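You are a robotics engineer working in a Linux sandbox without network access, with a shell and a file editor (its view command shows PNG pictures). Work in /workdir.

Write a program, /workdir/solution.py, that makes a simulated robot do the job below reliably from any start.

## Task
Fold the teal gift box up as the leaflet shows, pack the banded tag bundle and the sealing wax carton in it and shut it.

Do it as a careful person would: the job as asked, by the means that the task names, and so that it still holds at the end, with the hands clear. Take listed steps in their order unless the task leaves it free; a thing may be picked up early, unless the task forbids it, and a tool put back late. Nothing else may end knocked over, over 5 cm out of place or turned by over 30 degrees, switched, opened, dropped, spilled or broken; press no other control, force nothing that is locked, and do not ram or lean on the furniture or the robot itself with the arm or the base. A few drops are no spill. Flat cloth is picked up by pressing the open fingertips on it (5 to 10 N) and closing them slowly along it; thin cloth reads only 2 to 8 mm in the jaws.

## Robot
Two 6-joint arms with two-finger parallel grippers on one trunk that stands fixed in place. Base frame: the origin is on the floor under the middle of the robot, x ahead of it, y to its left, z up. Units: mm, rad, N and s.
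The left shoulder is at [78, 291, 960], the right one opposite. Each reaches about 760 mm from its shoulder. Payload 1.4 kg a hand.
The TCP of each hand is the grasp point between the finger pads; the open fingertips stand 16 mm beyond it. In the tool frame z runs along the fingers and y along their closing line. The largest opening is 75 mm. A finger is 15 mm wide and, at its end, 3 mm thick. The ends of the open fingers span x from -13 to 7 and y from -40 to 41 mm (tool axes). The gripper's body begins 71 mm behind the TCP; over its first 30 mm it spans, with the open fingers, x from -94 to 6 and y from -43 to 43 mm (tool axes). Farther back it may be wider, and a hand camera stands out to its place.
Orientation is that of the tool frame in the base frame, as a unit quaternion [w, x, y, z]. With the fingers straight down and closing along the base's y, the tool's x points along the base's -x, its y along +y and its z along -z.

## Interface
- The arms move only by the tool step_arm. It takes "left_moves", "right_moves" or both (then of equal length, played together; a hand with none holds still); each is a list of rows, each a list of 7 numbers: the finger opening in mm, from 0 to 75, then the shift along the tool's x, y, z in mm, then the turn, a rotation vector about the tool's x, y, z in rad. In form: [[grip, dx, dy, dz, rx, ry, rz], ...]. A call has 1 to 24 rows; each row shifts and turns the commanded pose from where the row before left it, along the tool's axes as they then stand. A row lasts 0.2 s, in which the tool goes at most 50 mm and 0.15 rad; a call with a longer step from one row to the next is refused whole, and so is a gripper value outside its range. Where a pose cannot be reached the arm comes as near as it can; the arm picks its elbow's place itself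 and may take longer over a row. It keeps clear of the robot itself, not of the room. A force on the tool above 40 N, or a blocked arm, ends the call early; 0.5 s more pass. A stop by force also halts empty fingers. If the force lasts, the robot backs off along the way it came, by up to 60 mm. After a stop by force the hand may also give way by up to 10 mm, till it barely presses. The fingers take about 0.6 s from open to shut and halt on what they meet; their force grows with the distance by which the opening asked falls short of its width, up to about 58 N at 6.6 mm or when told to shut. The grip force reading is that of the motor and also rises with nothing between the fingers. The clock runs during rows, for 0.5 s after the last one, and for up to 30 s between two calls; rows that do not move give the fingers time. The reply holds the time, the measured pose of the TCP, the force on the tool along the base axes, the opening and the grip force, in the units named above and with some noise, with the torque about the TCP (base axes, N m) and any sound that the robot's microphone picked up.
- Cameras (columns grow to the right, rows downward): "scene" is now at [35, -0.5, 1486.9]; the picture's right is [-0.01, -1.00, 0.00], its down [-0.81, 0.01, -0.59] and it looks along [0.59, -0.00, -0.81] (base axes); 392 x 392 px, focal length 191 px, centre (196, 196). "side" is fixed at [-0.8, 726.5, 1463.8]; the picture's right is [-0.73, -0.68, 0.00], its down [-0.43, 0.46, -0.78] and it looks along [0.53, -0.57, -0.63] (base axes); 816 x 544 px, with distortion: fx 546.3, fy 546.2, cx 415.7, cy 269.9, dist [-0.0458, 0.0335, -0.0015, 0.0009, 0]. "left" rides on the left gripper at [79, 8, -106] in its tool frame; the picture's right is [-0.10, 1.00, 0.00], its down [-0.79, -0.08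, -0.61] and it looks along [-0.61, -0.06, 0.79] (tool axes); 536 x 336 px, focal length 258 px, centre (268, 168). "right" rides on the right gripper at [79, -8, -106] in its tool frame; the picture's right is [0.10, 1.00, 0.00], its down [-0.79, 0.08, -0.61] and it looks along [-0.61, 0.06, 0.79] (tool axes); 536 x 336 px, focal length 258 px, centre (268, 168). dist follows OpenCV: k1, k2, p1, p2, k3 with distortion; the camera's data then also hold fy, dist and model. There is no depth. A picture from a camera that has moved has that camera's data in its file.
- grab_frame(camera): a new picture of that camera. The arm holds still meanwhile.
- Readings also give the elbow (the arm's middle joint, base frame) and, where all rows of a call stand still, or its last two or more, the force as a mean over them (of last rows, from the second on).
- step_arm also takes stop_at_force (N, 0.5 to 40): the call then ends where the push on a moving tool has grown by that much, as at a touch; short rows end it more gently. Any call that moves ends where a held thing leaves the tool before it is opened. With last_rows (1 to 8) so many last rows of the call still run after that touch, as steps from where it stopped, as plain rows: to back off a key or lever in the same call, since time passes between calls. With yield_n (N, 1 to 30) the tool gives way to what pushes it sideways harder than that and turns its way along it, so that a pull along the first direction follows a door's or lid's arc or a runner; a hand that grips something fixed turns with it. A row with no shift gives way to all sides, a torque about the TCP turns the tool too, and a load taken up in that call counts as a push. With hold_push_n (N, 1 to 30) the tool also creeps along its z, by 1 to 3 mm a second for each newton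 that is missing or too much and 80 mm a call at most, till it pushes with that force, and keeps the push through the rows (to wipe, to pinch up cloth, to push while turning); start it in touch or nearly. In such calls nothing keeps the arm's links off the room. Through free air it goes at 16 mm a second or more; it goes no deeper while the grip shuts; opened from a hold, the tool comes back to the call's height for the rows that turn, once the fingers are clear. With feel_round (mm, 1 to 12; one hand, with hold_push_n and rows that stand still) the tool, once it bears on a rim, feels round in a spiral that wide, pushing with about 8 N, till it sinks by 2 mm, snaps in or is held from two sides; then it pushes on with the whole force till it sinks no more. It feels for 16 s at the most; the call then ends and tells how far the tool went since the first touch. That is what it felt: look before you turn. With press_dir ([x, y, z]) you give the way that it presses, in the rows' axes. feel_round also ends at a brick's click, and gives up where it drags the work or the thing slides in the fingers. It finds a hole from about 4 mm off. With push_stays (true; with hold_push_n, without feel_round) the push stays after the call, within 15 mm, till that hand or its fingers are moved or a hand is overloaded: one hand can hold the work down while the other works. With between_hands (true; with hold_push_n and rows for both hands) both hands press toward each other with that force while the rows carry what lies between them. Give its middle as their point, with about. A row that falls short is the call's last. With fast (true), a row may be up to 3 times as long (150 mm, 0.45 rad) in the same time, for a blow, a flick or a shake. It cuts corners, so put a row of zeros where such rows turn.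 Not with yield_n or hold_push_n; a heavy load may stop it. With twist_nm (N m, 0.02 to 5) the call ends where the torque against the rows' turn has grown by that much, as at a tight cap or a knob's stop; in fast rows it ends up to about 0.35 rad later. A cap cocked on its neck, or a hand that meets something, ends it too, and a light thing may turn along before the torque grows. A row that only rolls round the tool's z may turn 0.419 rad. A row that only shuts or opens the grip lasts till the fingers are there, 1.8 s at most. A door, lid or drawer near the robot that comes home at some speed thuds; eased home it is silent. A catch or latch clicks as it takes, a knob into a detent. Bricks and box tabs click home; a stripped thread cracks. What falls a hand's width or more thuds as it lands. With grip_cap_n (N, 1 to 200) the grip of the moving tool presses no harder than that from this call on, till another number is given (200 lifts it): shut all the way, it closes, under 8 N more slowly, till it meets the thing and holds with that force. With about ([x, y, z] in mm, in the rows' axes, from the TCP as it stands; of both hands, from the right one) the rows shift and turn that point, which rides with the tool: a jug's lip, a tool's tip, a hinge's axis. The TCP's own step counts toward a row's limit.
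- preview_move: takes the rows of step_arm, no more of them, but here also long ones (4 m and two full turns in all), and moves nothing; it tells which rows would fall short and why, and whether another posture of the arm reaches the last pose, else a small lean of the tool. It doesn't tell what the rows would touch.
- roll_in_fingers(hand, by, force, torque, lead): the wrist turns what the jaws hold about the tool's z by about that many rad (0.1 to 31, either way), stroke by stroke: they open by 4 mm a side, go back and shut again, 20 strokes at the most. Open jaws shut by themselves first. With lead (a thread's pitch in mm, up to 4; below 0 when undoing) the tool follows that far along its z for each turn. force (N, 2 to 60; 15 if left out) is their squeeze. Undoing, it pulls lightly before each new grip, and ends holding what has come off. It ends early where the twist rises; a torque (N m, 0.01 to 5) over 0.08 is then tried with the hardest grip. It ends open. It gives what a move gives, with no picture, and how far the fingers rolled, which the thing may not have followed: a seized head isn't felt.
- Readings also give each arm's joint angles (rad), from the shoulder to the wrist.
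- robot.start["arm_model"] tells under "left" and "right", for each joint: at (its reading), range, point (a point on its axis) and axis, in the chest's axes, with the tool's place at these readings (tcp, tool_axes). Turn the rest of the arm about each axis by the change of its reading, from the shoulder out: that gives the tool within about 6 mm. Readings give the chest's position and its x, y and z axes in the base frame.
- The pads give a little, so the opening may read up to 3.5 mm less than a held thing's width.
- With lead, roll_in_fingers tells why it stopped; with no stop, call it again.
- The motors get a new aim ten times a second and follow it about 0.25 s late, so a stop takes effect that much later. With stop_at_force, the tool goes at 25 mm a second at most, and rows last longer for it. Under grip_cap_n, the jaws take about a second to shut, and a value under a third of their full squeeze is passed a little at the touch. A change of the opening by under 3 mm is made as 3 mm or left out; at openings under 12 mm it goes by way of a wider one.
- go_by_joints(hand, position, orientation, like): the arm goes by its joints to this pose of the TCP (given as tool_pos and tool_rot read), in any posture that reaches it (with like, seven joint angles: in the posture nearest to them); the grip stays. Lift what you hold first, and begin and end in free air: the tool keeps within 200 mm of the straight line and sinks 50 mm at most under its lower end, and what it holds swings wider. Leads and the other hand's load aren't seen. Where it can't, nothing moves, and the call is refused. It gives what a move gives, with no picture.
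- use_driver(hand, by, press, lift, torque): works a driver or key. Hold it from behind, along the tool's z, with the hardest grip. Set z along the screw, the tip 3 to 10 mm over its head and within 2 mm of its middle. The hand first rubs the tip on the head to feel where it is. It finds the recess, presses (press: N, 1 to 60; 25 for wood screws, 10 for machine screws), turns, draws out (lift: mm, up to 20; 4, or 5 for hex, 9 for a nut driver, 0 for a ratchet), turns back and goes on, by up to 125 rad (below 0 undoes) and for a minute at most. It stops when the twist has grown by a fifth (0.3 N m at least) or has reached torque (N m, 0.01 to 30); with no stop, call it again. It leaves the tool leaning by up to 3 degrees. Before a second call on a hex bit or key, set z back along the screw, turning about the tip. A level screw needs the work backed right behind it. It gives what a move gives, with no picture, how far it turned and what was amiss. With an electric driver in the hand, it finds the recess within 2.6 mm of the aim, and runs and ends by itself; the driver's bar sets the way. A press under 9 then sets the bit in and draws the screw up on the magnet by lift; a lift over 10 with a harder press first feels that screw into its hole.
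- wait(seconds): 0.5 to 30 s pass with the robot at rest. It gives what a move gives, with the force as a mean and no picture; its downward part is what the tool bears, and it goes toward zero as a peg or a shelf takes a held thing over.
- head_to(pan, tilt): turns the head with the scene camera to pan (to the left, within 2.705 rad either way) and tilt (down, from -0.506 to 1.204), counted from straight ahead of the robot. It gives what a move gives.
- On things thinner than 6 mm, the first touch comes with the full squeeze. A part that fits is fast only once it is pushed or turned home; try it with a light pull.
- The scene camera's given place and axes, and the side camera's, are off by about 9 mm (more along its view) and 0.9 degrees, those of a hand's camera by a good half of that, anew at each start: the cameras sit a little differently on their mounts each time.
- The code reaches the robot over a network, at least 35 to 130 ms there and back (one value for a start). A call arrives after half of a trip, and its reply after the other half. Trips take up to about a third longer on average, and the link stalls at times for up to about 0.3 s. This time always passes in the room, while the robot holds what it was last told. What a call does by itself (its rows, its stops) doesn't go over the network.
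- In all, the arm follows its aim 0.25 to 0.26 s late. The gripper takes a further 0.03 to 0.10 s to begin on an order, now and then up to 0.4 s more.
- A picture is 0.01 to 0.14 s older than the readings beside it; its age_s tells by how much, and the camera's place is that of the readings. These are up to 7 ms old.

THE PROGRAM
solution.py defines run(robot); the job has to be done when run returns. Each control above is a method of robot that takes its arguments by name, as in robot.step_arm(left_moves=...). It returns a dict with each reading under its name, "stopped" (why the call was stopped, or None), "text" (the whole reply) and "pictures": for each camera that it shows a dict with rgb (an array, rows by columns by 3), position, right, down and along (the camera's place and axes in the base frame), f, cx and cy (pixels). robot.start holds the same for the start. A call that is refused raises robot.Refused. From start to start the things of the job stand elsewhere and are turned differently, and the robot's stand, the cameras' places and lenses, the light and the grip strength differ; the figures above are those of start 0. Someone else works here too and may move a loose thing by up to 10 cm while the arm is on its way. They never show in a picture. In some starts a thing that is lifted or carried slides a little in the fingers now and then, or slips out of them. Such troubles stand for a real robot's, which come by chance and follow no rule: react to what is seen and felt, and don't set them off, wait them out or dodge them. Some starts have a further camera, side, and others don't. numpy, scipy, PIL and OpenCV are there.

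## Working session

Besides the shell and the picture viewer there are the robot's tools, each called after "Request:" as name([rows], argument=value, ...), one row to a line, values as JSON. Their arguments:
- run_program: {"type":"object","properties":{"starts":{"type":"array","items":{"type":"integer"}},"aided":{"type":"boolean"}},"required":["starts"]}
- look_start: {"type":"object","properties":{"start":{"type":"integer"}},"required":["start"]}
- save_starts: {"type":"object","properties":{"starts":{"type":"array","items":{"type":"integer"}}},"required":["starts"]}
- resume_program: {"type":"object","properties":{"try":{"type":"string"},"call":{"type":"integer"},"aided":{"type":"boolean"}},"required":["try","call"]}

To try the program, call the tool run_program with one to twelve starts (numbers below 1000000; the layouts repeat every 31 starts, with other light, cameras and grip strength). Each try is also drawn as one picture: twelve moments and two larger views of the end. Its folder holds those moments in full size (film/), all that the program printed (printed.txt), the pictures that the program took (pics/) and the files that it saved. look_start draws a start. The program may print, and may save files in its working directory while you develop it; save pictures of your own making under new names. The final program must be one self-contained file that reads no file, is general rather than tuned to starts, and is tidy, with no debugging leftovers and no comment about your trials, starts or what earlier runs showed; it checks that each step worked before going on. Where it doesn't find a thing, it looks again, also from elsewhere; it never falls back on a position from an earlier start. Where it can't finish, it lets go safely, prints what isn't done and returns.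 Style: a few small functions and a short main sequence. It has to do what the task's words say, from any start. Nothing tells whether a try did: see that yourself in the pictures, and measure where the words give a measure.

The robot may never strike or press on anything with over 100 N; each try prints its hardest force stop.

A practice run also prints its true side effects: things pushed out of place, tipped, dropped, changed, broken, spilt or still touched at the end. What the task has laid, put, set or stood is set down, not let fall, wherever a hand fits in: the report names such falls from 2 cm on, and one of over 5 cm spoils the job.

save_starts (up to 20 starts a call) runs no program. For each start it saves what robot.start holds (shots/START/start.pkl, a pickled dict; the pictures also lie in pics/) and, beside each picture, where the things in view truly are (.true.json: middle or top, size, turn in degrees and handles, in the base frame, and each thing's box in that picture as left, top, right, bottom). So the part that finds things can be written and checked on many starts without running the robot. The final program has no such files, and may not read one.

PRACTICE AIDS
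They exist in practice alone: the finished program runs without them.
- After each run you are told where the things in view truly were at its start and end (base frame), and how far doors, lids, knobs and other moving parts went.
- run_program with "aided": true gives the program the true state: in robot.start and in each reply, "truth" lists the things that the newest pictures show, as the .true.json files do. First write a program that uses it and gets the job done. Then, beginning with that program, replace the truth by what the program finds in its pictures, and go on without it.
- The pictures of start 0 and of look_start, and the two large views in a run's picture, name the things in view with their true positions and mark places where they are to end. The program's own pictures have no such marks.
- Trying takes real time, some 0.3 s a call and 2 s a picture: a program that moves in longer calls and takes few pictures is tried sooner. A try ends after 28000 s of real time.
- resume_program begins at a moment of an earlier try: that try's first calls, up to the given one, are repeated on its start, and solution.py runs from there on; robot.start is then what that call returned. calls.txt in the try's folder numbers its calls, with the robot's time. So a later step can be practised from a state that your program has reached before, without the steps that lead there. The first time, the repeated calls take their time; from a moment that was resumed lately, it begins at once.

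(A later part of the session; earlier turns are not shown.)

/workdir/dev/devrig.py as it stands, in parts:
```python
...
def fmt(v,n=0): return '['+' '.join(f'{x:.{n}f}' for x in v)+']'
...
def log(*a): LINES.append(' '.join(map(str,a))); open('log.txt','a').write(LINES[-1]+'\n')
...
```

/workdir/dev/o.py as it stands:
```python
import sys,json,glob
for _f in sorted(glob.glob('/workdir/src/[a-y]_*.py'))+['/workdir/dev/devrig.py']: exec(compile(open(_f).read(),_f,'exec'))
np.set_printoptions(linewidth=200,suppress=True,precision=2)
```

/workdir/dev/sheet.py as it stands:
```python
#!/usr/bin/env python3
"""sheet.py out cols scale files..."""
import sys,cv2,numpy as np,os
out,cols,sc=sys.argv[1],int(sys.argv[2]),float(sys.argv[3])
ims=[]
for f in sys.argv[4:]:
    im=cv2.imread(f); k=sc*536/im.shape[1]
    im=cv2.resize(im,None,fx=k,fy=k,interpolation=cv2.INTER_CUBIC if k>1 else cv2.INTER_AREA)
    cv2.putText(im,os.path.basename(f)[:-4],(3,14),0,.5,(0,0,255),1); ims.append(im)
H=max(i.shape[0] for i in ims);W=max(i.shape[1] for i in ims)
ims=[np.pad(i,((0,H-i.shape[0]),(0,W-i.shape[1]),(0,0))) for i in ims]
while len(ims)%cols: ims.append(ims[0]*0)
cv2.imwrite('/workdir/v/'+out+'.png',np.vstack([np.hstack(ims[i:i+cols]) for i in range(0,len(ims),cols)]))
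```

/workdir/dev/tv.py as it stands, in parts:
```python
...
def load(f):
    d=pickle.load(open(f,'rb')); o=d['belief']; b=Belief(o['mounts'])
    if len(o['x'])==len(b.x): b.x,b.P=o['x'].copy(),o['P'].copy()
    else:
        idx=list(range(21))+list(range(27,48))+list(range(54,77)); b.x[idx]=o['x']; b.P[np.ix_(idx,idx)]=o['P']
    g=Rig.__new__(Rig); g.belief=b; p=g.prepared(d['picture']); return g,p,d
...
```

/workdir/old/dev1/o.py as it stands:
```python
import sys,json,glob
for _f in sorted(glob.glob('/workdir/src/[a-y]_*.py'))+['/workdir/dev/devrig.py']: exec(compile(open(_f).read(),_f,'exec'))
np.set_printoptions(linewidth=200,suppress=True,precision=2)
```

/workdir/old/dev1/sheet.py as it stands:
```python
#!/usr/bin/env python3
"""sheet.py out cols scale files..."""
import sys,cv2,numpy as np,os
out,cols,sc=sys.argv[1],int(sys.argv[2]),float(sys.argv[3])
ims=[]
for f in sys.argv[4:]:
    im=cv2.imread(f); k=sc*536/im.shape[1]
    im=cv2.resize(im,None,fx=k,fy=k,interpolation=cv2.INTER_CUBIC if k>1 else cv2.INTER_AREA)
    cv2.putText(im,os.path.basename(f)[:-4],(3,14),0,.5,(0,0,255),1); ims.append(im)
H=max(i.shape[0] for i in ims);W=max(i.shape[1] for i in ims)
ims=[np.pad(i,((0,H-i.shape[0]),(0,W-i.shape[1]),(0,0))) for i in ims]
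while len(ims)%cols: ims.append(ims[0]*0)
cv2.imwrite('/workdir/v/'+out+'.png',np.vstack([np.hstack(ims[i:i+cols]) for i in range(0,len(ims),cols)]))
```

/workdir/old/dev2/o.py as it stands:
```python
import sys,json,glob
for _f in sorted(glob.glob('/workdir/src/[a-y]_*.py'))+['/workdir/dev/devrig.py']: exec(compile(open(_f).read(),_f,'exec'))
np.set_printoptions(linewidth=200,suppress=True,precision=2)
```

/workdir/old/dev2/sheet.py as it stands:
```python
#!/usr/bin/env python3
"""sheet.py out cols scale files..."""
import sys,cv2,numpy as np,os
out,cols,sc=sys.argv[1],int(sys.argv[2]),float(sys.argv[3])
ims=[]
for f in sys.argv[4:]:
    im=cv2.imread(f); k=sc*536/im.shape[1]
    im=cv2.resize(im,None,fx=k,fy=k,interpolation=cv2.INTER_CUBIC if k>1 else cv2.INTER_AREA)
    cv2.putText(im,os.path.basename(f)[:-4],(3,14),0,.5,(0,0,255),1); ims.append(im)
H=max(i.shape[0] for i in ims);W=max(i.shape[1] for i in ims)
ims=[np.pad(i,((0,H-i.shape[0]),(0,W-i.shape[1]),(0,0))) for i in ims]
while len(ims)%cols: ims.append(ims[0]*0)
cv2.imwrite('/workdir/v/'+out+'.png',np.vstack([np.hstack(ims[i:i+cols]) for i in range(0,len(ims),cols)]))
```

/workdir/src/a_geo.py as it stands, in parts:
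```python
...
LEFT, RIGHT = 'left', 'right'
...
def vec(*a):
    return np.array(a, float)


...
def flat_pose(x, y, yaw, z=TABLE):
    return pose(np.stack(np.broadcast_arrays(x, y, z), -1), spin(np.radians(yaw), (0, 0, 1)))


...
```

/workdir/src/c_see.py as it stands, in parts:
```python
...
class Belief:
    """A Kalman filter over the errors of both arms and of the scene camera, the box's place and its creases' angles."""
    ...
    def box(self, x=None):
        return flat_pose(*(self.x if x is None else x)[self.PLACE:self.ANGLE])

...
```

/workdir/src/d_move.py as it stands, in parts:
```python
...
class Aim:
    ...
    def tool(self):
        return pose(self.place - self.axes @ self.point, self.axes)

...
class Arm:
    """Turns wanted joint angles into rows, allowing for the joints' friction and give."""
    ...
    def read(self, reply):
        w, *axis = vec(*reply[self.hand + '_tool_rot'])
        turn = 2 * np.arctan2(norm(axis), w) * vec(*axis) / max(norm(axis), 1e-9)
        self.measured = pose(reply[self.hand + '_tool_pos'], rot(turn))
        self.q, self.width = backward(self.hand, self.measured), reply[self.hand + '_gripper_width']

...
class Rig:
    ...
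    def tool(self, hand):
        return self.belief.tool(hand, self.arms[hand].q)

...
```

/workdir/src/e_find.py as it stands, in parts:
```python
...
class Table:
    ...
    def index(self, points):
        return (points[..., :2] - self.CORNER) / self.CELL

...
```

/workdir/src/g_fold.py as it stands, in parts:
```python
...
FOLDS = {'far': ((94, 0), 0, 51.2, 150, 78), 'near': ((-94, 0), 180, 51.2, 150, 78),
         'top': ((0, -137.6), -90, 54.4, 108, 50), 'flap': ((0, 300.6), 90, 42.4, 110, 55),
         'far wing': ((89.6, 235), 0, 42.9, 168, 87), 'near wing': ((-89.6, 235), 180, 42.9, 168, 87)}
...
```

```bash
cd /workdir; cat runs/049_start12/log.txt | cut -c1-170 | head -175
```

```text
== survey
3 4s look s 338/350 d[3 -3 -2] E[12 2 1]  | 
  > view_move r le5 ne40 s0.11 c0.02 pair0.11
6 9s look r 239/258 d[11 10 -0] E[11 -0 1]  | 
  > view_move r le10 ne40 s0.09 c0.03 pair0.09
9 12s look r 134/146 d[2 -1 -1] E[9 -0 1]  | 
  > view_move r le5 ne0 s0.11 c0.01 pair0.11
13 16s look r 132/167 d[1 -4 -0] E[8 2 2]  | 
  > view_move l le0 ne0 s0.14 c0.00 pair0.14
18 24s look l 148/177 d[7 0 -1] E[6 3 2]  | 
  > view_move l le0 ne0 s0.14 c0.00 pair0.14
21 26s look l 201/213 d[-2 -3 -1] E[3 6 2]  | 
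  > view_move l le0 ne0 s0.13 c0.00 pair0.13
24 30s look l 100/108 d[4 3 -1] E[1 6 2]  | 
  > view_move l le0 ne0 s0.13 c0.00 pair0.13
28 35s look l 109/115 d[3 1 1] E[-1 6 2]  | 
31 38s look s 339/350 d[2 0 -0] E[1 6 2]  | 
31 38s MARK survey 
== fold far
  > fold_move l al0 pi0 fl1 le0 s0.12 c0.00 pair0.12
34 43s look l 143/151 d[-1 -2 1] E[2 7 2]  | 
35 46s   l above+land e[5 3 -4] g66/0  
36 52s   l grip e[9 3 -5] g51/8  
38 58s   l fold+free e[-1 -1 -1] g75/0  far=5 box[410 179 8]
39 58s look l 125/130 d[16 -2 0] E[3 7 1]  | 
  > fold_move l al0 pi0 fl1 le0 s0.13 c0.00 pair0.13
40 62s   l above+land e[5 4 -4] g66/0  
41 68s   l grip e[8 4 -5] g52/12  box[414 179 8]
43 74s   l fold+free e[-0 -0 -1] g74/0  far=18 box[399 181 7]
44 74s look l 115/118 d[11 -2 0] E[3 7 1]  | 
  > fold_move l al0 pi0 fl1 le0 s0.14 c0.00 pair0.14
45 78s   l above+land e[-2 4 -6] g69/2  
46 83s   l grip e[-2 4 -5] g68/15  
48 90s   l fold+free e[-2 1 -2] g74/0  far=35 box[392 180 7]
49 90s look l 103/107 d[7 -1 0] E[2 7 2]  | 
  > fold_move l al0 pi0 fl1 le0 s0.14 c0.00 pair0.14
50 93s   l above+land e[-2 4 -5] g68/0  
51 96s   l grip e[-16 4 -3] g22/6  far=81
53 102s   l fold+free e[-1 1 -0] g75/0  far=61
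54 102s look l 101/105 d[1 0 0] E[3 7 1]  | 
  > fold_move l al0 pi0 fl0 le0 s0.13 c0.00 pair0.13
58 109s look l 110/123 d[3 3 -0] E[1 6 1]  | 
59 111s   l above+land e[-2 -2 -4] g75/0  
61 120s   l fold+more+free e[-3 1 -4] g74/0  far=77 box[387 180 7]
62 120s look l 104/120 d[3 0 -0] E[2 6 1]  | 
  > fold_move l al0 pi0 fl0 le0 s0.14 c0.00 pair0.14
63 123s   l above+land e[-2 -2 -4] g74/0  
65 131s   l fold+more+free e[-0 0 -1] g75/0  far=81
66 131s look l 105/119 d[0 0 -0] E[2 6 1]  | 
66 131s MARK fold 
== fold near
  > fold_move l al0 pi-20 fl1 le8 s0.08 c0.06 pair0.08
70 135s look l 68/72 d[2 -2 -0] E[1 7 1]  | 
71 138s   l above+land e[-3 -5 -4] g67/1  
72 144s   l grip e[-3 -5 -4] g66/9  
73 148s   l fold+free e[-1 -0 -1] g75/0  near=18
74 148s look l 56/61 d[2 0 -0] E[0 6 0]  | 
  > fold_move l al0 pi-10 fl1 le8 s0.09 c0.04 pair0.09
75 152s   l above+land e[-4 -5 -4] g69/1  
76 158s   l grip e[-7 -5 -4] g53/14  near=20
77 162s   l fold+free e[0 -0 -0] g75/0  near=26
78 162s look l 80/81 d[-1 -1 -0] E[-1 7 1]  | 
  > fold_move l al0 pi-10 fl1 le8 s0.10 c0.04 pair0.10
79 166s   l above+land e[-3 -3 -4] g69/0  
80 172s   l grip e[-10 -3 -4] g43/16  near=31
81 177s   l fold+free e[0 0 -1] g75/0  near=33
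82 177s look l 80/81 d[-2 -1 0] E[-1 6 1]  | 
  > fold_move l al0 pi-10 fl1 le8 s0.10 c0.04 pair0.10
83 180s   l above+land e[-5 -4 -4] g69/0  
84 183s   l grip e[8 -6 -2] g24/5  near=73
85 188s   l fold+free e[0 0 -2] g75/0  near=55
86 188s look l 79/81 d[2 0 -0] E[0 6 1]  | 
  > fold_move l al0 pi0 fl1 le0 s0.14 c0.00 pair0.14
87 191s   l above+land e[-7 -0 -3] g75/0  
89 199s   l fold+more+free e[1 -2 1] g75/0  near=71
90 199s look l 104/111 d[1 -0 -0] E[-1 6 1]  | 
  > fold_move l al0 pi0 fl1 le0 s0.14 c0.00 pair0.14
91 202s   l above+land e[-7 1 -4] g75/0  
93 210s   l fold+more+free e[-0 -0 2] g75/0  near=78
94 210s look l 105/114 d[-1 0 -0] E[1 6 1]  | 
  > fold_move l al0 pi0 fl1 le0 s0.14 c0.00 pair0.14
95 213s   l above+land e[-6 1 -4] g74/0  
97 221s   l fold+more+free e[0 2 2] g74/0  near=80
98 221s look l 108/115 d[1 0 -0] E[-0 7 1]  | 
98 221s MARK fold 
== fold top
  > fold_move l al0 pi0 fl1 le0 s0.13 c0.00 pair0.13
102 226s look l 70/73 d[-2 1 -0] E[1 6 1]  | 
103 229s   l above+land e[2 -5 -3] g67/0  
104 235s   l grip e[2 -10 -4] g56/13  
106 241s   l fold+free e[-0 -0 -0] g75/0  inner=14 box[386 194 5]
107 241s look l 64/67 d[3 -11 0]  W top:7/0 inner:8/14 | 
  > fold_move l al0 pi0 fl1 le0 s0.14 c0.00 pair0.14
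108 244s   l above+land e[-0 -1 -4] g69/0  
109 250s   l grip e[-0 -1 -4] g67/17  
111 256s   l fold+free e[0 1 -0] g75/0  inner=29 box[385 200 5]
112 256s look l 66/69 d[1 -6 -0]  W top:16/1 inner:14/29 | 
  > fold_move l al0 pi0 fl1 le0 s0.14 c0.00 pair0.14
113 260s   l above+land e[1 -1 -4] g69/0  
114 262s   l grip e[3 -4 -4] g42/10  inner=41
116 268s   l fold+free e[0 -0 0] g75/0  inner=35 box[383 210 5]
117 268s look l 67/71 d[1 -11 -0]  W top:16/1 inner:21/35 | 
  > fold_move l al0 pi0 fl1 le0 s0.14 c0.00 pair0.14
118 271s   l above+land e[-1 2 -4] g75/0  
120 279s   l fold+more+free e[0 1 -2] g75/0  inner=48 box[384 224 6]
121 279s look l 65/69 d[-2 -13 -0]  W top:27/1 inner:22/48 | 
  > fold_move l al0 pi0 fl1 le0 s0.14 c0.00 pair0.14
122 281s   l above+land e[1 -0 -4] g75/0  
124 289s   l fold+more+free e[-0 -1 -2] g75/0  inner=55 box[385 228 6]
125 289s look l 66/70 d[-1 -4 -0]  W top:33/1 inner:23/55 | 
125 289s MARK fold 
  > pinch_move l si-1 al0 pi0 fl0 s0.13 c0.00 pair0.00
125 289s SHIFT [383 233 6] -> [353 233 -12] 
129 306s look l 55/64 d[-2 -2 1] E[-1 7 1] W top:33/1 inner:23/55 | 
131 308s   l above+down e[2 0 -1] g40/0  
132 311s   l grip e[2 0 -2] g2/34  near=85
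134 312s   l hold e[2 0 -2] g2/34  
137 316s look l 62/66 d[2 1 0] E[-0 6 1] W top:33/1 inner:23/55 | near=80 box[353 227 -12]
== fold_ears
  > ear_move r fl1 le0 pi-30 s0.06 c0.04 pair0.07
  > press_move l sp1 ro80 le5 to0 s0.13 c0.00 pair0.00
140 321s look r 173/242 d[-2 1 -0] E[1 6 1] W top:32/1 inner:23/55 | 
142 324s   l above+down+hold e[-8 3 -4] g0/40  
143 324s look r 143/206 d[-0 0 0] E[1 5 1] W top:33/1 inner:23/55 | 
146 332s   r above+down+push+squeeze e[-1 -1 3] g42/0  far=79 ffe=114
149 336s look r 167/186 d[-0 -2 -1] E[1 6 1] W top:32/1 inner:23/55 | ffe=63
  > ear_move l fl1 le0 pi0 s0.13 c0.00 pair0.10
  > press_move r sp1 ro40 le20 to0 s0.10 c0.01 pair0.00
154 344s look l 70/83 d[1 -1 0] E[1 7 1]  | 
157 350s   r above+down+hold e[-3 -6 -0] g0/38  
158 350s look l 72/83 d[-0 -0 0] E[1 7 1] W top:32/1 inner:23/55 | 
161 358s   l above+down+push+squeeze e[-1 2 -1] g23/1  fbe=158
164 362s look l 137/142 d[-0 0 -0] E[1 7 1] W top:32/1 inner:23/55 | fbe=87
  > pinch_move l si1 al0 pi0 fl0 s0.13 c0.00 pair0.00
166 372s SHIFT [354 234 -11] -> [414 194 25] 
169 376s look l 99/109 d[1 0 0] E[1 7 1] W top:32/1 inner:23/55 | 
171 378s   l above+down e[-1 -0 -2] g40/0  
172 380s   l grip e[-4 -0 -4] g2/56  far=84
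174 381s   l hold e[-5 -0 -4] g2/35  
177 386s look l 78/92 d[-0 -1 -0] E[-0 8 2] W top:32/1 inner:23/54 | far=82 box[413 187 23]
  > ear_move r fl0 le0 pi15 s0.09 c0.02 pair0.10
  > press_move l sp1 ro-80 le5 to-35 s0.13 c0.00 pair0.00
180 391s look r 78/82 d[-1 -2 3] E[1 9 2] W top:32/1 inner:24/54 | 
184 396s   l above+down+hold e[-5 3 -4] g0/41  
185 396s look r 78/82 d[-0 0 0] E[1 9 2] W top:32/1 inner:24/54 | 
187 401s   r above+down+push+squeeze e[-1 -6 0] g44/0  nfe=111
190 405s look r 96/104 d[0 1 -0] E[1 8 2] W top:31/1 inner:24/54 | nfe=60
  > pinch_move l si-1 al0 pi0 fl1 s0.14 c0.00 pair0.00
191 415s SHIFT [414 196 25] -> [414 196 -11] 
195 418s look l 83/90 d[-0 -0 -0] E[2 8 1] W top:31/1 inner:24/54 | 
197 420s   l above+down e[-1 -0 -1] g40/0  
198 423s   l grip e[0 0 -2] g2/35  near=84
200 423s   l hold e[0 0 -2] g2/34  
203 429s look l 90/95 d[4 -1 0] E[2 9 1] W top:31/1 inner:24/54 | near=80 box[407 193 -12]
  > ear_move l fl1 le0 pi0 s0.13 c0.00 pair0.09
  > press_move r sp1 ro0 le35 to35 s0.08 c0.02 pair0.00
207 434s look l 111/117 d[1 1 0] E[2 9 2] W top:31/1 | 
210 440s   r above+down+hold e[-7 -6 -0] g0/43  
211 440s look l 112/118 d[-0 0 0] E[2 9 2] W top:31/1 inner:24/54 | 
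214 448s   l above+down+push+squeeze e[2 1 -0] g21/0  near=84 nbe=158
217 452s look l 146/150 d[-0 -1 -0] E[1 8 2] W top:31/1 inner:24/54 | near=79 nbe=87
217 452s MARK fold_ears 
== raise_front
  > front_move r al0 pi0 fl0 s0.11 c0.00 pair0.12
  > press_move l sp1 ro80 le20 to0 s0.12 c0.01 pair0.00
221 461s look r 147/184 d[1 1 -2] E[0 8 2] W top:30/1 inner:25/54 | 
224 465s   l above+down+hold e[-12 -0 -5] g0/38  
225 465s look r 125/160 d[1 0 -1] E[0 8 2] W top:30/1 inner:26/54 | 
226 467s   r above+land e[-1 -5 -2] g75/0  
228 470s   r swing e[-7 -22 -33] g75/0 h[-0 -0 0] near=71 nfe=64 front=37 far=73 ffe=66 box[408 198 -12]
230 472s   r more e[-7 -12 -27] g75/0 h[-0 -1 -0] near=69 front=41 far=72
232 473s   r more e[-7 -10 -26] g75/0 h[-0 -1 0] nfe=67 front=45 ffe=68
234 474s   r more e[-7 -9 -25] g75/0 h[-0 -1 0] near=68 nfe=69 front=49 far=70 ffe=71
235 477s   r keep+free e[0 1 1] g75/0 h[0 2 0] nfe=60 front=25 ffe=63
237 479s look r 118/153 d[-3 -2 -0]  W near:79/68 top:29/1 inner:27/54 far:81/70 | 
```

```bash
cd /workdir; cat runs/049_start12/log.txt | cut -c1-170 | sed -n 176,215p; python3 dev/sheet.py out 4 .72 $(ls runs/049_start12/d2[2-9]*.jpg | head -12)
```

```text
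  > front_move r al0 pi0 fl0 s0.12 c0.00 pair0.11
  > press_move l sp1 ro80 le20 to0 s0.13 c0.01 pair0.00
239 480s look r 118/153 d[0 -1 -0]  W near:79/68 top:29/1 inner:27/54 far:80/70 | 
241 483s   l above+down+hold e[-10 1 -6] g0/38  
242 483s look r 113/142 d[1 -1 -0] E[3 5 0] W near:79/68 top:29/1 inner:28/54 far:78/70 | 
243 485s   r above+land e[-2 -5 -0] g75/0  
245 488s   r swing e[-1 2 -3] g75/0 h[-0 -3 1] nfe=98 front=92 inner=50 ffe=98
247 490s   r more e[-1 2 -3] g75/0 h[-0 -3 1] 
249 491s   r more e[-2 1 -5] g75/0 h[-0 -2 1] nfe=96 ffe=95
251 492s   r more e[-2 -1 -7] g75/0 h[0 -2 1] nfe=92 front=88 ffe=91
252 494s   r keep+free e[0 0 -1] g75/0 h[-0 -0 0] nfe=67 front=47 ffe=68
254 496s look r 107/138 d[-2 -8 0] E[6 13 0] W near:78/67 nfe:62/67 front:42/47 top:28/-0 inner:29/50 far:77/68 ffe:64/68 | 
  > front_move r al-12 pi0 fl0 s0.11 c0.01 pair0.11
  > press_move l sp1 ro80 le20 to0 s0.13 c0.01 pair0.00
256 498s look r 109/130 d[-2 1 -0] E[7 12 1] W near:78/67 nfe:61/67 front:42/47 top:25/-0 inner:30/50 far:79/68 ffe:64/68 | 
258 501s   l above+down+hold e[-12 -0 -6] g0/39  
259 501s look r 108/127 d[-0 0 -0] E[7 11 1] W near:78/67 nfe:61/67 front:42/47 top:24/-0 inner:30/50 far:80/68 ffe:64/68 | 
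260 503s   r above+land e[-2 -1 1] g75/0  nfe=60 front=24 top=4 inner=80 ffe=63
262 506s   r swing e[-2 -1 -7] g75/0 h[-0 -3 0] nfe=105 front=96 top=-1 inner=49 ffe=106
263 509s   r keep+free e[-0 1 -1] g75/0 h[-0 -1 0] nfe=70 front=50 ffe=71
265 511s look r 109/124 d[-0 1 -0] E[6 11 1] W near:78/68 nfe:61/70 front:45/50 top:24/-1 inner:30/49 far:80/69 ffe:64/70 fbe:82/86 | 
265 511s MARK raise_front 
== lock_front
== roll_over
  > front_move r al0 pi-40 fl0 s0.03 c0.08 pair0.05
  > pinch_move l si1 al40 pi-10 fl1 s0.11 c0.02 pair0.00
270 518s look r 81/100 d[1 4 -1] E[5 9 1] W near:77/68 nfe:62/70 top:23/-1 inner:31/49 far:79/69 ffe:64/70 fbe:82/86 | 
Traceback (most recent call last):
  File "solution.py", line 2025, in run
    try: step(g)
         ~~~~^^^
  File "solution.py", line 1868, in fold_front
    lock_front(rig)
    ~~~~~~~~~~^^^^^
  File "solution.py", line 1956, in <lambda>
    old=owner[name] if isinstance(owner,dict) else getattr(owner,name); new=lambda *a,**k: f(old,*a,**k)
                                                                                           ~^^^^^^^^^^^^
  File "solution.py", line 2018, in _
    log('==',_n,*[x for x in a if isinstance(x,str)]); r=old(g,*a,**k); mark(g,_n); return r
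                                                         ~~~^^^^^^^^^^
```

View /workdir/v/out.png

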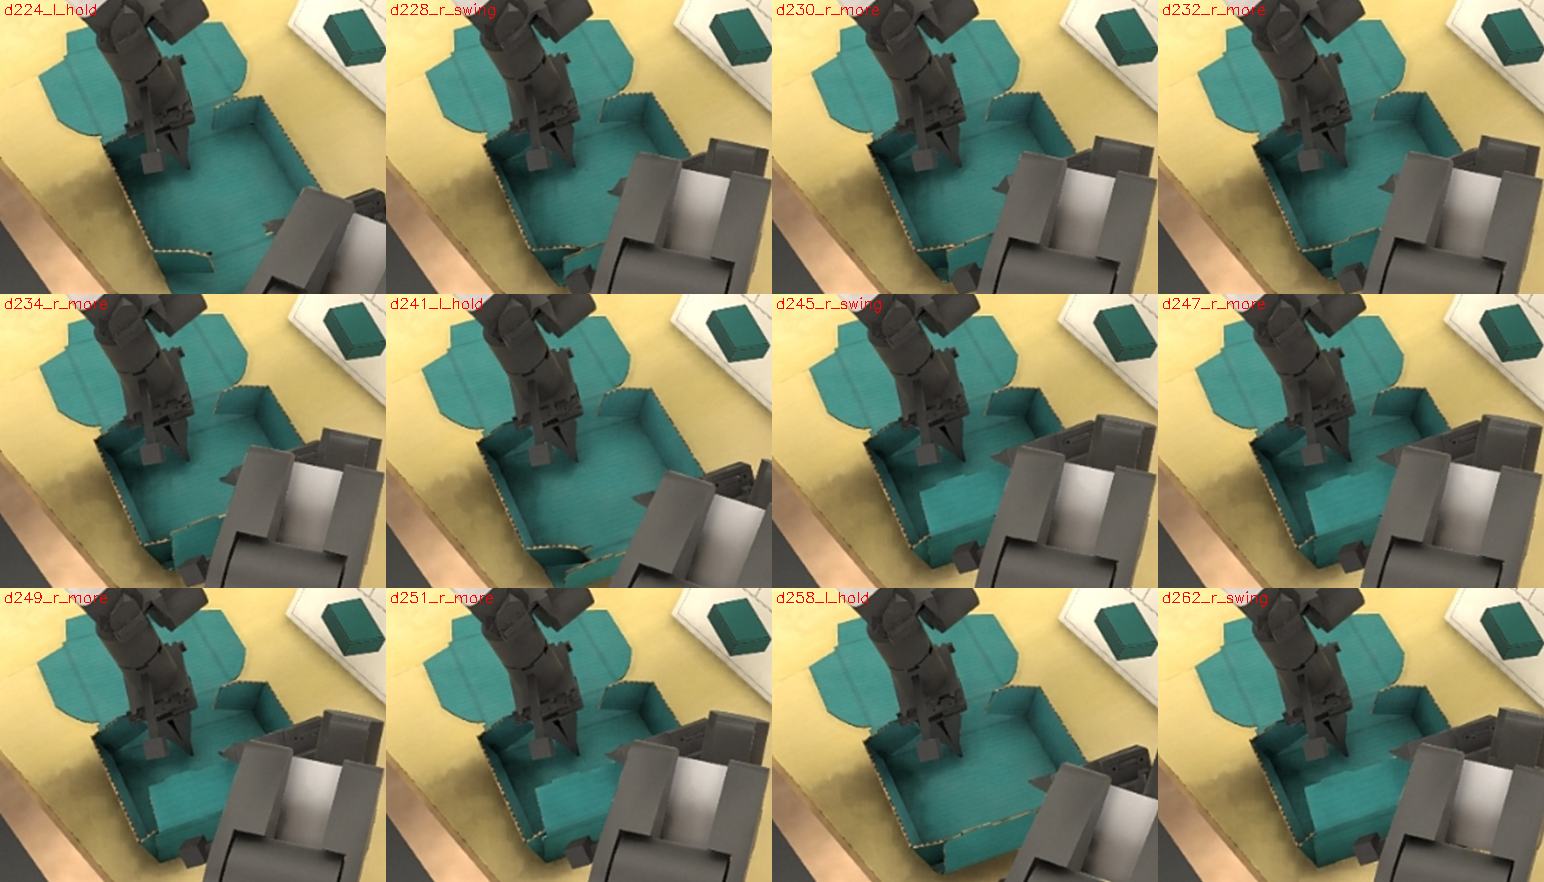

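```bash
cd /workdir; cat > dev/fs.py <<'E'
"""compact fold statistics"""
import sys,re
for d in sys.argv[1:]:
    print('#',d); line=''
    on=False
    for l in open(d+'/log.txt'):
        l=l.rstrip()
        if l.startswith('=='):
            on=l.startswith('== fold ')
            if line: print(line); line=''
            if on: print(l)
            continue
        if not on: continue
        if '> fold_move' in l:
            if line: print(line)
            line=' '+' '.join(l.split()[3:8])
        elif 'SHIFT' in l or '!' in l or 'BAD' in l or 'UNREACH' in l or 'TROUBLE' in l: line+=' {'+' '.join(l.split()[1:])[:60]+'}'
        elif 'land e' in l: line+=' L'+l[l.index(' e[')+2:].strip()
        elif 'grip e' in l: line+=' G'+l[l.index(' e[')+2:].strip()
        elif 'free e' in l: line+=(' O ' if 'more' in l else ' F ')+' '.join(l[l.index(' g')+1:].split()[1:])
    if line: print(line)
E
python3 dev/fs.py runs/049_start{0,2,23,3,7} | sed -E 's/box\[[^]]*\]//g' | cut -c1-150
```

```text
# runs/049_start0
== fold near
 al0 pi0 fl1 le15 s0.10 L[-15 -2 -2] g66/0 G[-15 -2 -2] g56/12   F near=9 
 al0 pi0 fl1 le15 s0.11 L[-14 0 -3] g69/0 G[-10 -1 -2] g59/17 F near=16
 al0 pi0 fl0 le15 s0.10 L[-15 2 -3] g69/0 G[-11 1 -3] g58/16 F near=20 
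 al0 pi0 fl0 le15 s0.11 L[-15 -0 -3] g69/0 G[-15 -1 -3] g46/16  near=22 F 
 al0 pi0 fl0 le15 s0.11 L[-14 1 -2] g69/0 G[-14 -0 -2] g45/15  near=25 F 
 al0 pi0 fl0 le15 s0.10 L[-14 -1 -3] g69/0 G[-14 -1 -2] g44/15  near=29 F 
 al0 pi0 fl0 le15 s0.10 L[-13 -0 -2] g70/0 G[-4 0 -2] g23/5  near=62 F near=46 {133s SHIFT [500 197 -11] -> [470 237 -11]}
 al35 pi10 fl0 le0 s0.02 L[-7 2 -3] g75/0 {left -0.04 [0.12 1.21 0.96 1.58 1.47 1.52]} O near=69 {152s SHIFT [490 213 -12] -> [460 213 6]} G[4 0 1] g2
 al0 pi0 fl0 le0 s0.14 L[-15 4 -4] g75/0 O near=76
== fold far
 al0 pi-10 fl1 le0 s0.09 L[3 4 -3] g66/0 G[8 3 -4] g52/10 F far=10 
 al0 pi0 fl1 le0 s0.13 L[-0 1 -3] g70/4 G[-1 1 -3] g69/15 F far=26 
 al0 pi0 fl1 le0 s0.14 L[-1 1 -4] g69/1 G[-1 1 -4] g68/16 F far=51
 al0 pi0 fl1 le0 s0.14 L[-4 3 -3] g75/0 O far=76  {241s SHIFT [413 221 2] -> [443 221 2]} G[-0 0 -1] g2/35  near=82 
 al0 pi0 fl1 le0 s0.13 L[-3 2 -3] g75/0 O far=81
== fold top
 al0 pi0 fl1 le0 s0.13 L[-0 -5 -2] g66/0 G[-0 -6 -2] g63/8 F top=8 inner=7 
 al0 pi0 fl1 le0 s0.14 L[0 -2 -2] g68/0 G[1 -1 -2] g68/16 F inner=17 
 al0 pi0 fl1 le0 s0.14 L[0 -1 -2] g69/0 G[1 2 -2] g62/10  top=14 inner=24 F inner=35
 al0 pi0 fl1 le0 s0.14 L[-1 1 -2] g75/0 O inner=44 {326s SHIFT [431 240 0] -> [431 200 0]} G[1 1 -2] g2/36  near=83
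# runs/049_start2
== fold far
 al0 pi0 fl0 le0 s0.13 L[4 -0 -3] g66/0 G[7 -0 -4] g57/10 F far=18 
 al0 pi0 fl0 le0 s0.14 L[2 -0 -4] g68/0 G[0 -1 -4] g65/16 F far=29 
 al0 pi0 fl0 le0 s0.14 L[1 0 -4] g69/0 {stopped: stopped in row 1 (left hand): the held thing left t} G[-11 4 5] g17/3  far=65  F far=52
 al0 pi0 fl0 le0 s0.14 {stopped: stopped in row 5 (left hand): the force on the tool} L[10 -5 1] g75/0 O far=65 
 al0 pi0 fl0 le0 s0.14 L[-2 -0 -3] g75/0 O far=77
 al0 pi0 fl0 le0 s0.14 L[-4 -2 -3] g75/0 O far=82
== fold near
 al35 pi-10 fl1 le8 s0.09 L[-4 -5 -3] g67/1 G[-4 -5 -3] g66/8 F near=18
 al35 pi-10 fl1 le8 s0.08 L[-2 -4 -4] g69/0 G[-2 -4 -4] g65/16 F near=25 
 al0 pi-10 fl1 le8 s0.10 L[-3 -6 -4] g69/0 G[-4 -6 -4] g59/14 F near=31 
 al35 pi0 fl1 le0 s0.12 L[-5 2 -3] g69/0 G[1 -0 -2] g20/6  near=68 F near=57
 al0 pi0 fl1 le0 s0.14 L[-4 1 -3] g75/0 O near=76
 al0 pi0 fl1 le0 s0.14 L[-2 1 -3] g75/0 O near=81
== fold top
 al-15 pi0 fl0 le0 s0.12 L[-5 -5 -2] g66/0 G[-5 -8 -3] g55/12   F near=64 inner=9 
 al15 pi10 fl0 le0 s0.10 L[-8 -6 -1] g66/0 G[-7 -16 -3] g44/8  top=-2 inner=7  F top=0 inner=18 
 al0 pi0 fl1 le0 s0.12 L[2 -9 -2] g66/0 G[2 -17 -4] g45/11  top=-3 inner=11  F top=0 inner=21 
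 al0 pi0 fl1 le0 s0.14 L[1 -1 -4] g69/0 G[1 -0 -4] g67/15 F inner=30 
 al0 pi0 fl1 le0 s0.14 L[-1 -1 -5] g69/1 G[1 -1 -4] g43/10  top=3 inner=45 F inner=38 
 al0 pi0 fl1 le0 s0.14 L[1 0 -4] g75/0 O inner=51 
# runs/049_start23
== fold near
 al-35 pi10 fl1 le15 s0.07 L[-7 8 -4] g67/0 G[-5 8 -3] g63/10 F near=15
 al-35 pi10 fl1 le15 s0.07 L[-6 6 -4] g69/0 G[-5 7 -4] g62/16 F near=19
 al-35 pi10 fl1 le15 s0.07 L[-5 8 -4] g69/0 G[-11 7 -3] g47/14  near=21 F 
 al-35 pi10 fl1 le15 s0.07 L[-7 9 -4] g69/0 G[-11 9 -3] g45/15  near=24 F 
 al-35 pi10 fl1 le15 s0.07 L[-5 8 -4] g69/0 G[-12 8 -3] g44/15  near=27 F 
 al-35 pi10 fl1 le15 s0.07 L[-7 9 -4] g69/0 G[-12 8 -3] g44/16  near=29 F 
 al-35 pi10 fl1 le15 s0.07 L[-5 7 -4] g69/0 G[-8 6 -3] g40/21  near=34 F 
 al-35 pi20 fl1 le8 s0.06 L[-6 8 -3] g69/0 G[-5 7 -2] g48/5  near=48 F near=53
 al-35 pi20 fl1 le0 s0.08 L[-8 10 -3] g75/0 O near=72
 al0 pi30 fl1 le0 s0.07 L[-8 6 -4] g75/0 O near=79
== fold far
 {165s SHIFT [537 96 20] -> [477 256 20]} G[0 2 -2] g2/34  near=84 
 al0 pi-20 fl1 le0 s0.07 L[5 9 -6] g66/0 G[7 8 -6] g55/8   F far=16 
 al0 pi0 fl1 le0 s0.12 L[0 6 -5] g69/0 G[0 6 -5] g64/16 F far=28  {216s SHIFT [457 250 18] -> [457 330 -0]} G[1 2 1] g2/32  near=83
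 al0 pi0 fl0 le0 s0.12 L[-1 1 -4] g69/0 G[4 -0 -3] g40/23  far=34  F far=58  {253s SHIFT [446 328 -1] -> [476 248 -1]} G[-1 -1 -4] g2/33  near=84
 al0 pi0 fl0 le0 s0.13 L[-3 1 -3] g75/0 O far=77
 al0 pi0 fl0 le0 s0.13 {stopped: stopped in row 5 (left hand): the force on the tool} L[-0 -1 1] g75/0 O far=81
== fold top
 al0 pi0 fl1 le0 s0.13 L[-1 -4 -4] g66/0 G[-0 -8 -5] g58/12 F inner=16 
 al0 pi0 fl1 le0 s0.14 L[-0 -0 -4] g70/4 G[-0 0 -4] g69/15 F inner=27 
 al0 pi0 fl1 le0 s0.14 L[-0 -0 -4] g70/0 G[-0 -1 -4] g66/16 F inner=38 top=3
 al0 pi0 fl1 le0 s0.14 L[-2 2 -5] g75/0 O inner=52  {357s SHIFT [466 275 -1] -> [496 75 17]} G[1 2 -3] g2/54  near=84
# runs/049_start3
== fold far wing
 al0 pi0 fl0 le0 s0.13 L[7 -1 -2] g66/0 G[12 -1 -3] g51/12 F fw=6 
 al-15 pi0 fl0 le0 s0.13 L[1 -2 -4] g69/2 G[1 -2 -4] g68/15 F fw=29 
 al0 pi0 fl0 le8 s0.12 L[1 -2 -3] g68/0 G[-11 -1 -2] g28/5  fw=80 F fw=58
 al0 pi10 fl0 le0 s0.10 L[-2 -2 -4] g75/0 O fw=93
== fold near wing
 {95s SHIFT [396 239 30] -> [486 159 30]}
 al0 pi-20 fl1 le0 s0.10 L[-6 -6 -2] g66/0 G[-8 -4 -2] g58/10 F 
 al15 pi-20 fl1 le0 s0.09 L[-8 -6 -2] g66/0   G[-15 -4 -2] g49/9 F 
 al0 pi-20 fl1 le0 s0.10 L[-3 -5 -3] g67/0 G[-4 -4 -3] g64/10 F nw=2
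 al0 pi-20 fl1 le0 s0.10 L[-4 -4 -3] g67/1 G[-3 -4 -3] g64/12 F 
 al15 pi-20 fl1 le0 s0.09 L[-7 -5 -2] g67/0   G[-8 -4 -3] g64/11 F nw=5
 al0 pi-20 fl1 le0 s0.10 L[-4 -4 -3] g69/1 G[-5 -4 -3] g62/15 F 
 al0 pi-20 fl1 le0 s0.10 L[-1 -5 -3] g69/2  nw=4 G[-3 -5 -3] g63/15 F nw=5 
 al0 pi-20 fl1 le0 s0.10 L[-3 -5 -3] g69/1 G[-3 -4 -3] g64/15 F 
 al0 pi-20 fl1 le0 s0.10 L[-2 -4 -3] g69/0 G[-2 -4 -3] g67/15 F 
 al15 pi-20 fl1 le0 s0.09 L[-4 -4 -3] g69/0 G[-3 -4 -3] g65/15 F 
 al15 pi-20 fl1 le0 s0.09 L[-2 -6 -3] g69/2 G[-2 -6 -3] g67/17 F nw=7 
 al15 pi-20 fl1 le0 s0.09 L[-2 -5 -3] g69/0 G[-3 -5 -3] g66/15 F nw=31 {288s TROUBLE the near wing crease does not stay folded}
# runs/049_start7
== fold far wing
 al-15 pi0 fl0 le0 s0.13 L[3 -2 -3] g66/0 G[8 -3 -4] g53/8 F fw=11 
 al0 pi0 fl0 le8 s0.12 L[-2 -1 -4] g70/4 G[-2 -1 -4] g69/16 F fw=31
 al0 pi10 fl0 le0 s0.12 L[-1 -4 -5] g68/0 G[-12 -3 -4] g24/5  fw=81 F fw=60 
 al-15 pi10 fl0 le0 s0.11 L[-3 -4 -6] g75/0 O fw=92
== fold near wing
 al15 pi-30 fl1 le0 s0.07 L[-2 -8 -6] g67/4 G[-2 -7 -6] g66/14 F nw=30
 al0 pi-30 fl1 le0 s0.08 L[0 -8 -6] g68/2 G[10 -9 -5] g24/7  nw=82 F nw=61
 al0 pi-20 fl1 le0 s0.10 L[-3 -8 -5] g75/0 O nw=91
== fold flap
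 al0 pi10 fl0 le0 s0.12 L[4 7 -3] g66/0 G[3 10 -4] g55/9 F flap=7 fw=72
 al0 pi10 fl0 le0 s0.12 L[2 8 -3] g66/0 G[2 9 -3] g58/8   F flap=24 
 al0 pi10 fl0 le0 s0.12 L[2 3 -4] g69/0 G[0 10 -4] g42/8  flap=36 F flap=38 
 al0 pi10 fl0 le0 s0.12 L[1 1 -4] g75/0 O flap=60 {196s SHIFT [443 145 34] -> [413 225 34]}
```

```bash
cd /workdir; cat > dev/an_land.py <<'E'
exec(open('/workdir/dev/o.py').read())
import re
for d in sys.argv[1:]:
    L=pickle.load(open(d+'/log.pkl','rb')); calls={c[0]:c for c in L}; looks=sorted(int(f[-7:-4]) for f in glob.glob(d+'/look*.pkl'))
    name=None
    for l in open(d+'/log.txt'):
        if l.startswith('== fold '): name=l[8:].strip()
        elif l.startswith('=='): name=None
        if not name: continue
        if '> fold_move' in l: opt=' '.join(l.split()[3:7])
        m=re.match(r'(\d+) \d+s +l (above\+land|grip) e',l)
        if m and m[2]!='grip':
            n=int(m[1]); k=max(x for x in looks if x<n); D=pickle.load(open(f'{d}/look{k:03d}.pkl','rb')); b=Belief(D['belief']['mounts']); b.__dict__.update(D['belief'])
            a0=calls[n-1][4]; ang=a0.get(name,0)+(a0.get('inner',0) if name=='top' else 0)
            if ang>8: continue
            out=[]
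            for c in (n,n+1):
                arm=Arm(LEFT); arm.read(calls[c][3]); T=inv(b.box()@flat_pose(*FOLDS[name][0],FOLDS[name][1],0))@b.tool(LEFT,arm.q)
                y=T[:3,1]*np.sign(T[0,1]); F=vec(*calls[c][3]['left_wrist_force']); M=(b.box()@flat_pose(0,0,FOLDS[name][1],0))[:3,:3].T@vec(*calls[c][3]['left_wrist_torque'])
                out.append(f'tilt{np.degrees(np.arcsin(y[2])):5.1f} yaw{np.degrees(np.arctan2(y[1],y[0])):5.1f} w{arm.width:.0f} F{fmt(F)} My{M[1]:.2f}')
            nxt=min(x for x in looks if x>n); a1=calls[nxt][4]
            print(d[-2:],name[:6],opt,'|',*out,'->',round(a1.get(name,0)+(a1.get('inner',0) if name=='top' else 0)))
E
python3 dev/an_land.py runs/049_start{12,0,2,23,3,7}
```

```text
12 far al0 pi0 fl1 le0 | tilt -3.9 yaw -0.2 w66 F[-8 0 22] My-0.69 tilt -3.3 yaw -0.3 w51 F[-2 0 22] My0.41 -> 5
12 far al0 pi0 fl1 le0 | tilt -3.5 yaw -0.7 w66 F[-6 -1 22] My-0.64 tilt -3.1 yaw -0.7 w52 F[-3 0 23] My0.47 -> 18
12 near al0 pi-20 fl1 le8 | tilt -4.4 yaw  0.7 w67 F[-0 -0 23] My0.85 tilt -4.4 yaw  0.6 w66 F[-0 0 23] My0.95 -> 18
12 top al0 pi0 fl1 le0 | tilt -3.2 yaw  0.5 w67 F[-2 4 24] My-0.65 tilt -2.7 yaw  0.6 w56 F[2 0 23] My0.47 -> 14
t0 near al0 pi0 fl1 le15 | tilt -1.3 yaw -0.3 w66 F[1 -1 24] My-0.23 tilt -1.4 yaw -0.2 w56 F[0 0 24] My0.62 -> 9
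t0 far al0 pi-10 fl1 le0 | tilt -4.0 yaw -0.7 w66 F[-8 1 20] My-0.60 tilt -2.9 yaw  0.3 w52 F[2 -1 20] My0.51 -> 10
t0 top al0 pi0 fl1 le0 | tilt -2.1 yaw  0.3 w66 F[-4 4 25] My0.01 tilt -2.2 yaw  0.3 w63 F[-3 4 24] My0.04 -> 15
t2 far al0 pi0 fl0 le0 | tilt -3.7 yaw  0.7 w66 F[-9 1 24] My-0.67 tilt -3.1 yaw  0.5 w57 F[1 -2 24] My0.33 -> 18
t2 near al35 pi-10 fl1 le8 | tilt -3.5 yaw  0.6 w67 F[1 -2 25] My0.69 tilt -3.5 yaw  0.6 w66 F[0 1 23] My0.78 -> 18
t2 top al-15 pi0 fl0 le0 | tilt -3.6 yaw  0.6 w66 F[-2 2 22] My-0.69 tilt -3.1 yaw  0.7 w55 F[0 -1 23] My0.49 -> 9
23 near al-35 pi10 fl1 le15 | tilt -3.5 yaw  0.3 w67 F[1 -2 20] My0.75 tilt -3.7 yaw  0.1 w63 F[-1 -0 20] My0.71 -> 15
23 far al0 pi-20 fl1 le0 | tilt -2.7 yaw -2.1 w66 F[-7 -2 16] My-0.54 tilt -2.8 yaw -1.0 w55 F[-4 -1 17] My0.27 -> 16
23 top al0 pi0 fl1 le0 | tilt -2.7 yaw  0.1 w66 F[-7 5 26] My-0.58 tilt -2.7 yaw  0.1 w58 F[0 2 26] My0.31 -> 17
t3 far wi al0 pi0 fl0 le0 | tilt -3.9 yaw  0.3 w66 F[-7 -4 24] My-0.79 tilt -2.9 yaw  0.2 w51 F[0 0 24] My0.57 -> 6
t3 far wi al-15 pi0 fl0 le0 | tilt -2.2 yaw  1.1 w69 F[-3 -2 23] My0.48 tilt -2.3 yaw  1.1 w68 F[-3 -1 23] My0.59 -> 29
t3 near w al0 pi-20 fl1 le0 | tilt -2.1 yaw -1.1 w66 F[5 1 25] My-0.42 tilt -2.1 yaw -0.1 w58 F[1 2 25] My0.25 -> 0
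t3 near w al15 pi-20 fl1 le0 | tilt -3.2 yaw -1.6 w66 F[6 -0 26] My-0.71 tilt -2.7 yaw  0.2 w49 F[0 -1 27] My0.18 -> 2
t3 near w al0 pi-20 fl1 le0 | tilt -2.2 yaw  0.6 w67 F[1 2 25] My-0.02 tilt -2.1 yaw  0.5 w64 F[2 0 24] My0.42 -> 2
t3 near w al0 pi-20 fl1 le0 | tilt -4.1 yaw  1.1 w67 F[0 0 22] My0.80 tilt -4.4 yaw  0.9 w64 F[0 0 21] My0.72 -> 2
t3 near w al15 pi-20 fl1 le0 | tilt -5.0 yaw  0.2 w67 F[3 1 24] My-0.11 tilt -5.1 yaw  0.4 w64 F[1 1 24] My0.47 -> 5
t3 near w al0 pi-20 fl1 le0 | tilt -1.4 yaw  0.9 w69 F[-0 -2 25] My0.82 tilt -1.4 yaw  1.2 w62 F[0 -1 24] My0.89 -> 4
t3 near w al0 pi-20 fl1 le0 | tilt -1.6 yaw  0.5 w69 F[-2 1 23] My0.78 tilt -1.6 yaw  0.9 w63 F[0 -1 24] My0.93 -> 5
t3 near w al0 pi-20 fl1 le0 | tilt -1.4 yaw  0.8 w69 F[0 -1 25] My0.80 tilt -1.6 yaw  1.0 w64 F[1 -1 25] My0.86 -> 6
t3 near w al0 pi-20 fl1 le0 | tilt -1.4 yaw  1.0 w69 F[1 -2 24] My0.80 tilt -1.6 yaw  1.1 w67 F[-2 0 26] My0.96 -> 6
t3 near w al15 pi-20 fl1 le0 | tilt -1.0 yaw  0.9 w69 F[-1 -1 24] My0.74 tilt -1.3 yaw  1.1 w65 F[0 -1 25] My0.87 -> 6
t3 near w al15 pi-20 fl1 le0 | tilt -1.4 yaw  0.8 w69 F[1 -1 26] My0.81 tilt -1.6 yaw  1.1 w67 F[0 -2 27] My1.05 -> 7
t3 near w al15 pi-20 fl1 le0 | tilt -1.5 yaw  1.1 w69 F[-1 -1 25] My0.85 tilt -1.4 yaw  1.2 w66 F[-1 -3 25] My0.96 -> 31
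t7 far wi al-15 pi0 fl0 le0 | tilt -4.2 yaw  0.5 w66 F[-2 -1 23] My-0.49 tilt -3.3 yaw  0.4 w53 F[-3 -1 24] My0.22 -> 11
t7 near w al15 pi-30 fl1 le0 | tilt -4.8 yaw  0.7 w67 F[0 2 25] My0.52 tilt -4.9 yaw  0.8 w66 F[1 -1 25] My0.65 -> 30
t7 flap al0 pi10 fl0 le0 | tilt -1.8 yaw  0.5 w66 F[2 -4 25] My-0.50 tilt -1.7 yaw -0.2 w55 F[2 0 26] My0.29 -> 7
t7 flap al0 pi10 fl0 le0 | tilt -1.8 yaw  0.2 w66 F[2 -3 26] My-0.44 tilt -1.7 yaw -0.1 w58 F[2 -0 26] My0.19 -> 24
```

```bash
cd /workdir; sed -n '/== fold near wing/,$p' runs/049_start3/log.txt | grep -v "land e\|grip e\|>" | cut -c1-120 | head -30; python3 dev/sheet.py out 3 .95 runs/049_start3/fit0{63,68,83}.jpg runs/049_start3/film/*0[5-7]*.png 2>&1 | tail -1; ls runs/049_start3 | tr '\n' ' ' | cut -c1-900; ls runs/049_start3/film
```

```text
== fold near wing
56 103s look l 147/157 d[1 2 0] E[-5 6 1]  | 
58 105s   l above+down+hold e[-7 2 -2] g0/46  
61 109s look l 131/146 d[-1 -19 -1] E[-2 5 1]  | box[468 180 30]
65 113s look l 86/102 d[2 -3 -1] E[-4 6 1]  | 
69 128s   l fold+free e[-0 -0 1] g75/0  
70 128s look l 83/98 d[4 1 -0]   | 
74 142s   l fold+free e[0 -0 1] g75/0  box[465 183 31]
75 142s look l 85/105 d[-0 -2 -0]   | 
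79 157s   l fold+free e[1 1 1] g75/0  nw=2
80 157s look l 81/98 d[2 -0 -0]   | 
84 172s   l fold+free e[1 -1 1] g75/0  
85 172s look l 82/100 d[3 -0 -0] E[-3 6 1]  | 
89 187s   l fold+free e[-0 -0 0] g75/0  nw=5
90 187s look l 85/105 d[7 -0 0]  W nw:10/5 | 
94 202s   l fold+free e[1 -1 1] g75/0  
95 202s look l 89/99 d[2 -0 0]  W nw:9/4 | 
99 217s   l fold+free e[-0 -0 0] g75/0  nw=5 box[455 179 32]
100 217s look l 81/97 d[2 0 0]  W nw:11/5 | 
104 232s   l fold+free e[0 -1 1] g75/0  
105 232s look l 90/99 d[2 1 -0]  W nw:12/6 | 
109 247s   l fold+free e[1 0 -1] g75/0  
110 247s look l 86/95 d[2 0 -0] E[-3 5 0] W nw:13/6 | 
114 262s   l fold+free e[0 -0 1] g75/0  
115 262s look l 91/104 d[2 1 0]  W nw:13/6 | 
119 273s   l fold+free e[-0 1 -1] g75/0  nw=7 box[451 177 33]
120 273s look l 95/104 d[3 0 0]  W nw:15/7 | 
124 288s   l fold+free e[0 0 2] g75/0  nw=31
125 288s look l 81/105 d[-5 -2 -0]   | 
125 288s TROUBLE the near wing crease does not stay folded 
AttributeError: 'NoneType' object has no attribute 'shape'
calls.txt d058_l_hold.jpg film film.png fit003.jpg fit006.jpg fit009.jpg fit013.jpg fit018.jpg fit021.jpg fit024.jpg fit028.jpg fit031.jpg fit034.jpg fit039.jpg fit044.jpg fit048.jpg fit052.jpg fit056.jpg fit061.jpg fit065.jpg fit070.jpg fit075.jpg fit080.jpg fit085.jpg fit090.jpg fit095.jpg fit100.jpg fit105.jpg fit110.jpg fit115.jpg fit120.jpg fit125.jpg log.pkl log.txt look003.pkl look006.pkl look009.pkl look013.pkl look018.pkl look021.pkl look024.pkl look028.pkl look031.pkl look034.pkl look039.pkl look044.pkl look048.pkl look052.pkl look056.pkl look061.pkl look065.pkl look070.pkl look075.pkl look080.pkl look085.pkl look090.pkl look095.pkl look100.pkl look105.pkl look110.pkl look115.pkl look120.pkl look125.pkl pics printed.txt solution.py state31.pkl state52.pkl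 
00_0s.png
01_16s.png
02_34s.png
03_50s.png
04_70s.png
05_91s.png
06_116s.png
07_146s.png
08_176s.png
09_217s.png
10_262s.png
11_294s.png
```

```bash
cd /workdir; python3 dev/sheet.py out 3 .95 runs/049_start3/fit0{65,80}.jpg runs/049_start3/fit110.jpg runs/049_start3/film/0[678]*.png
```

```text
(no output)
```

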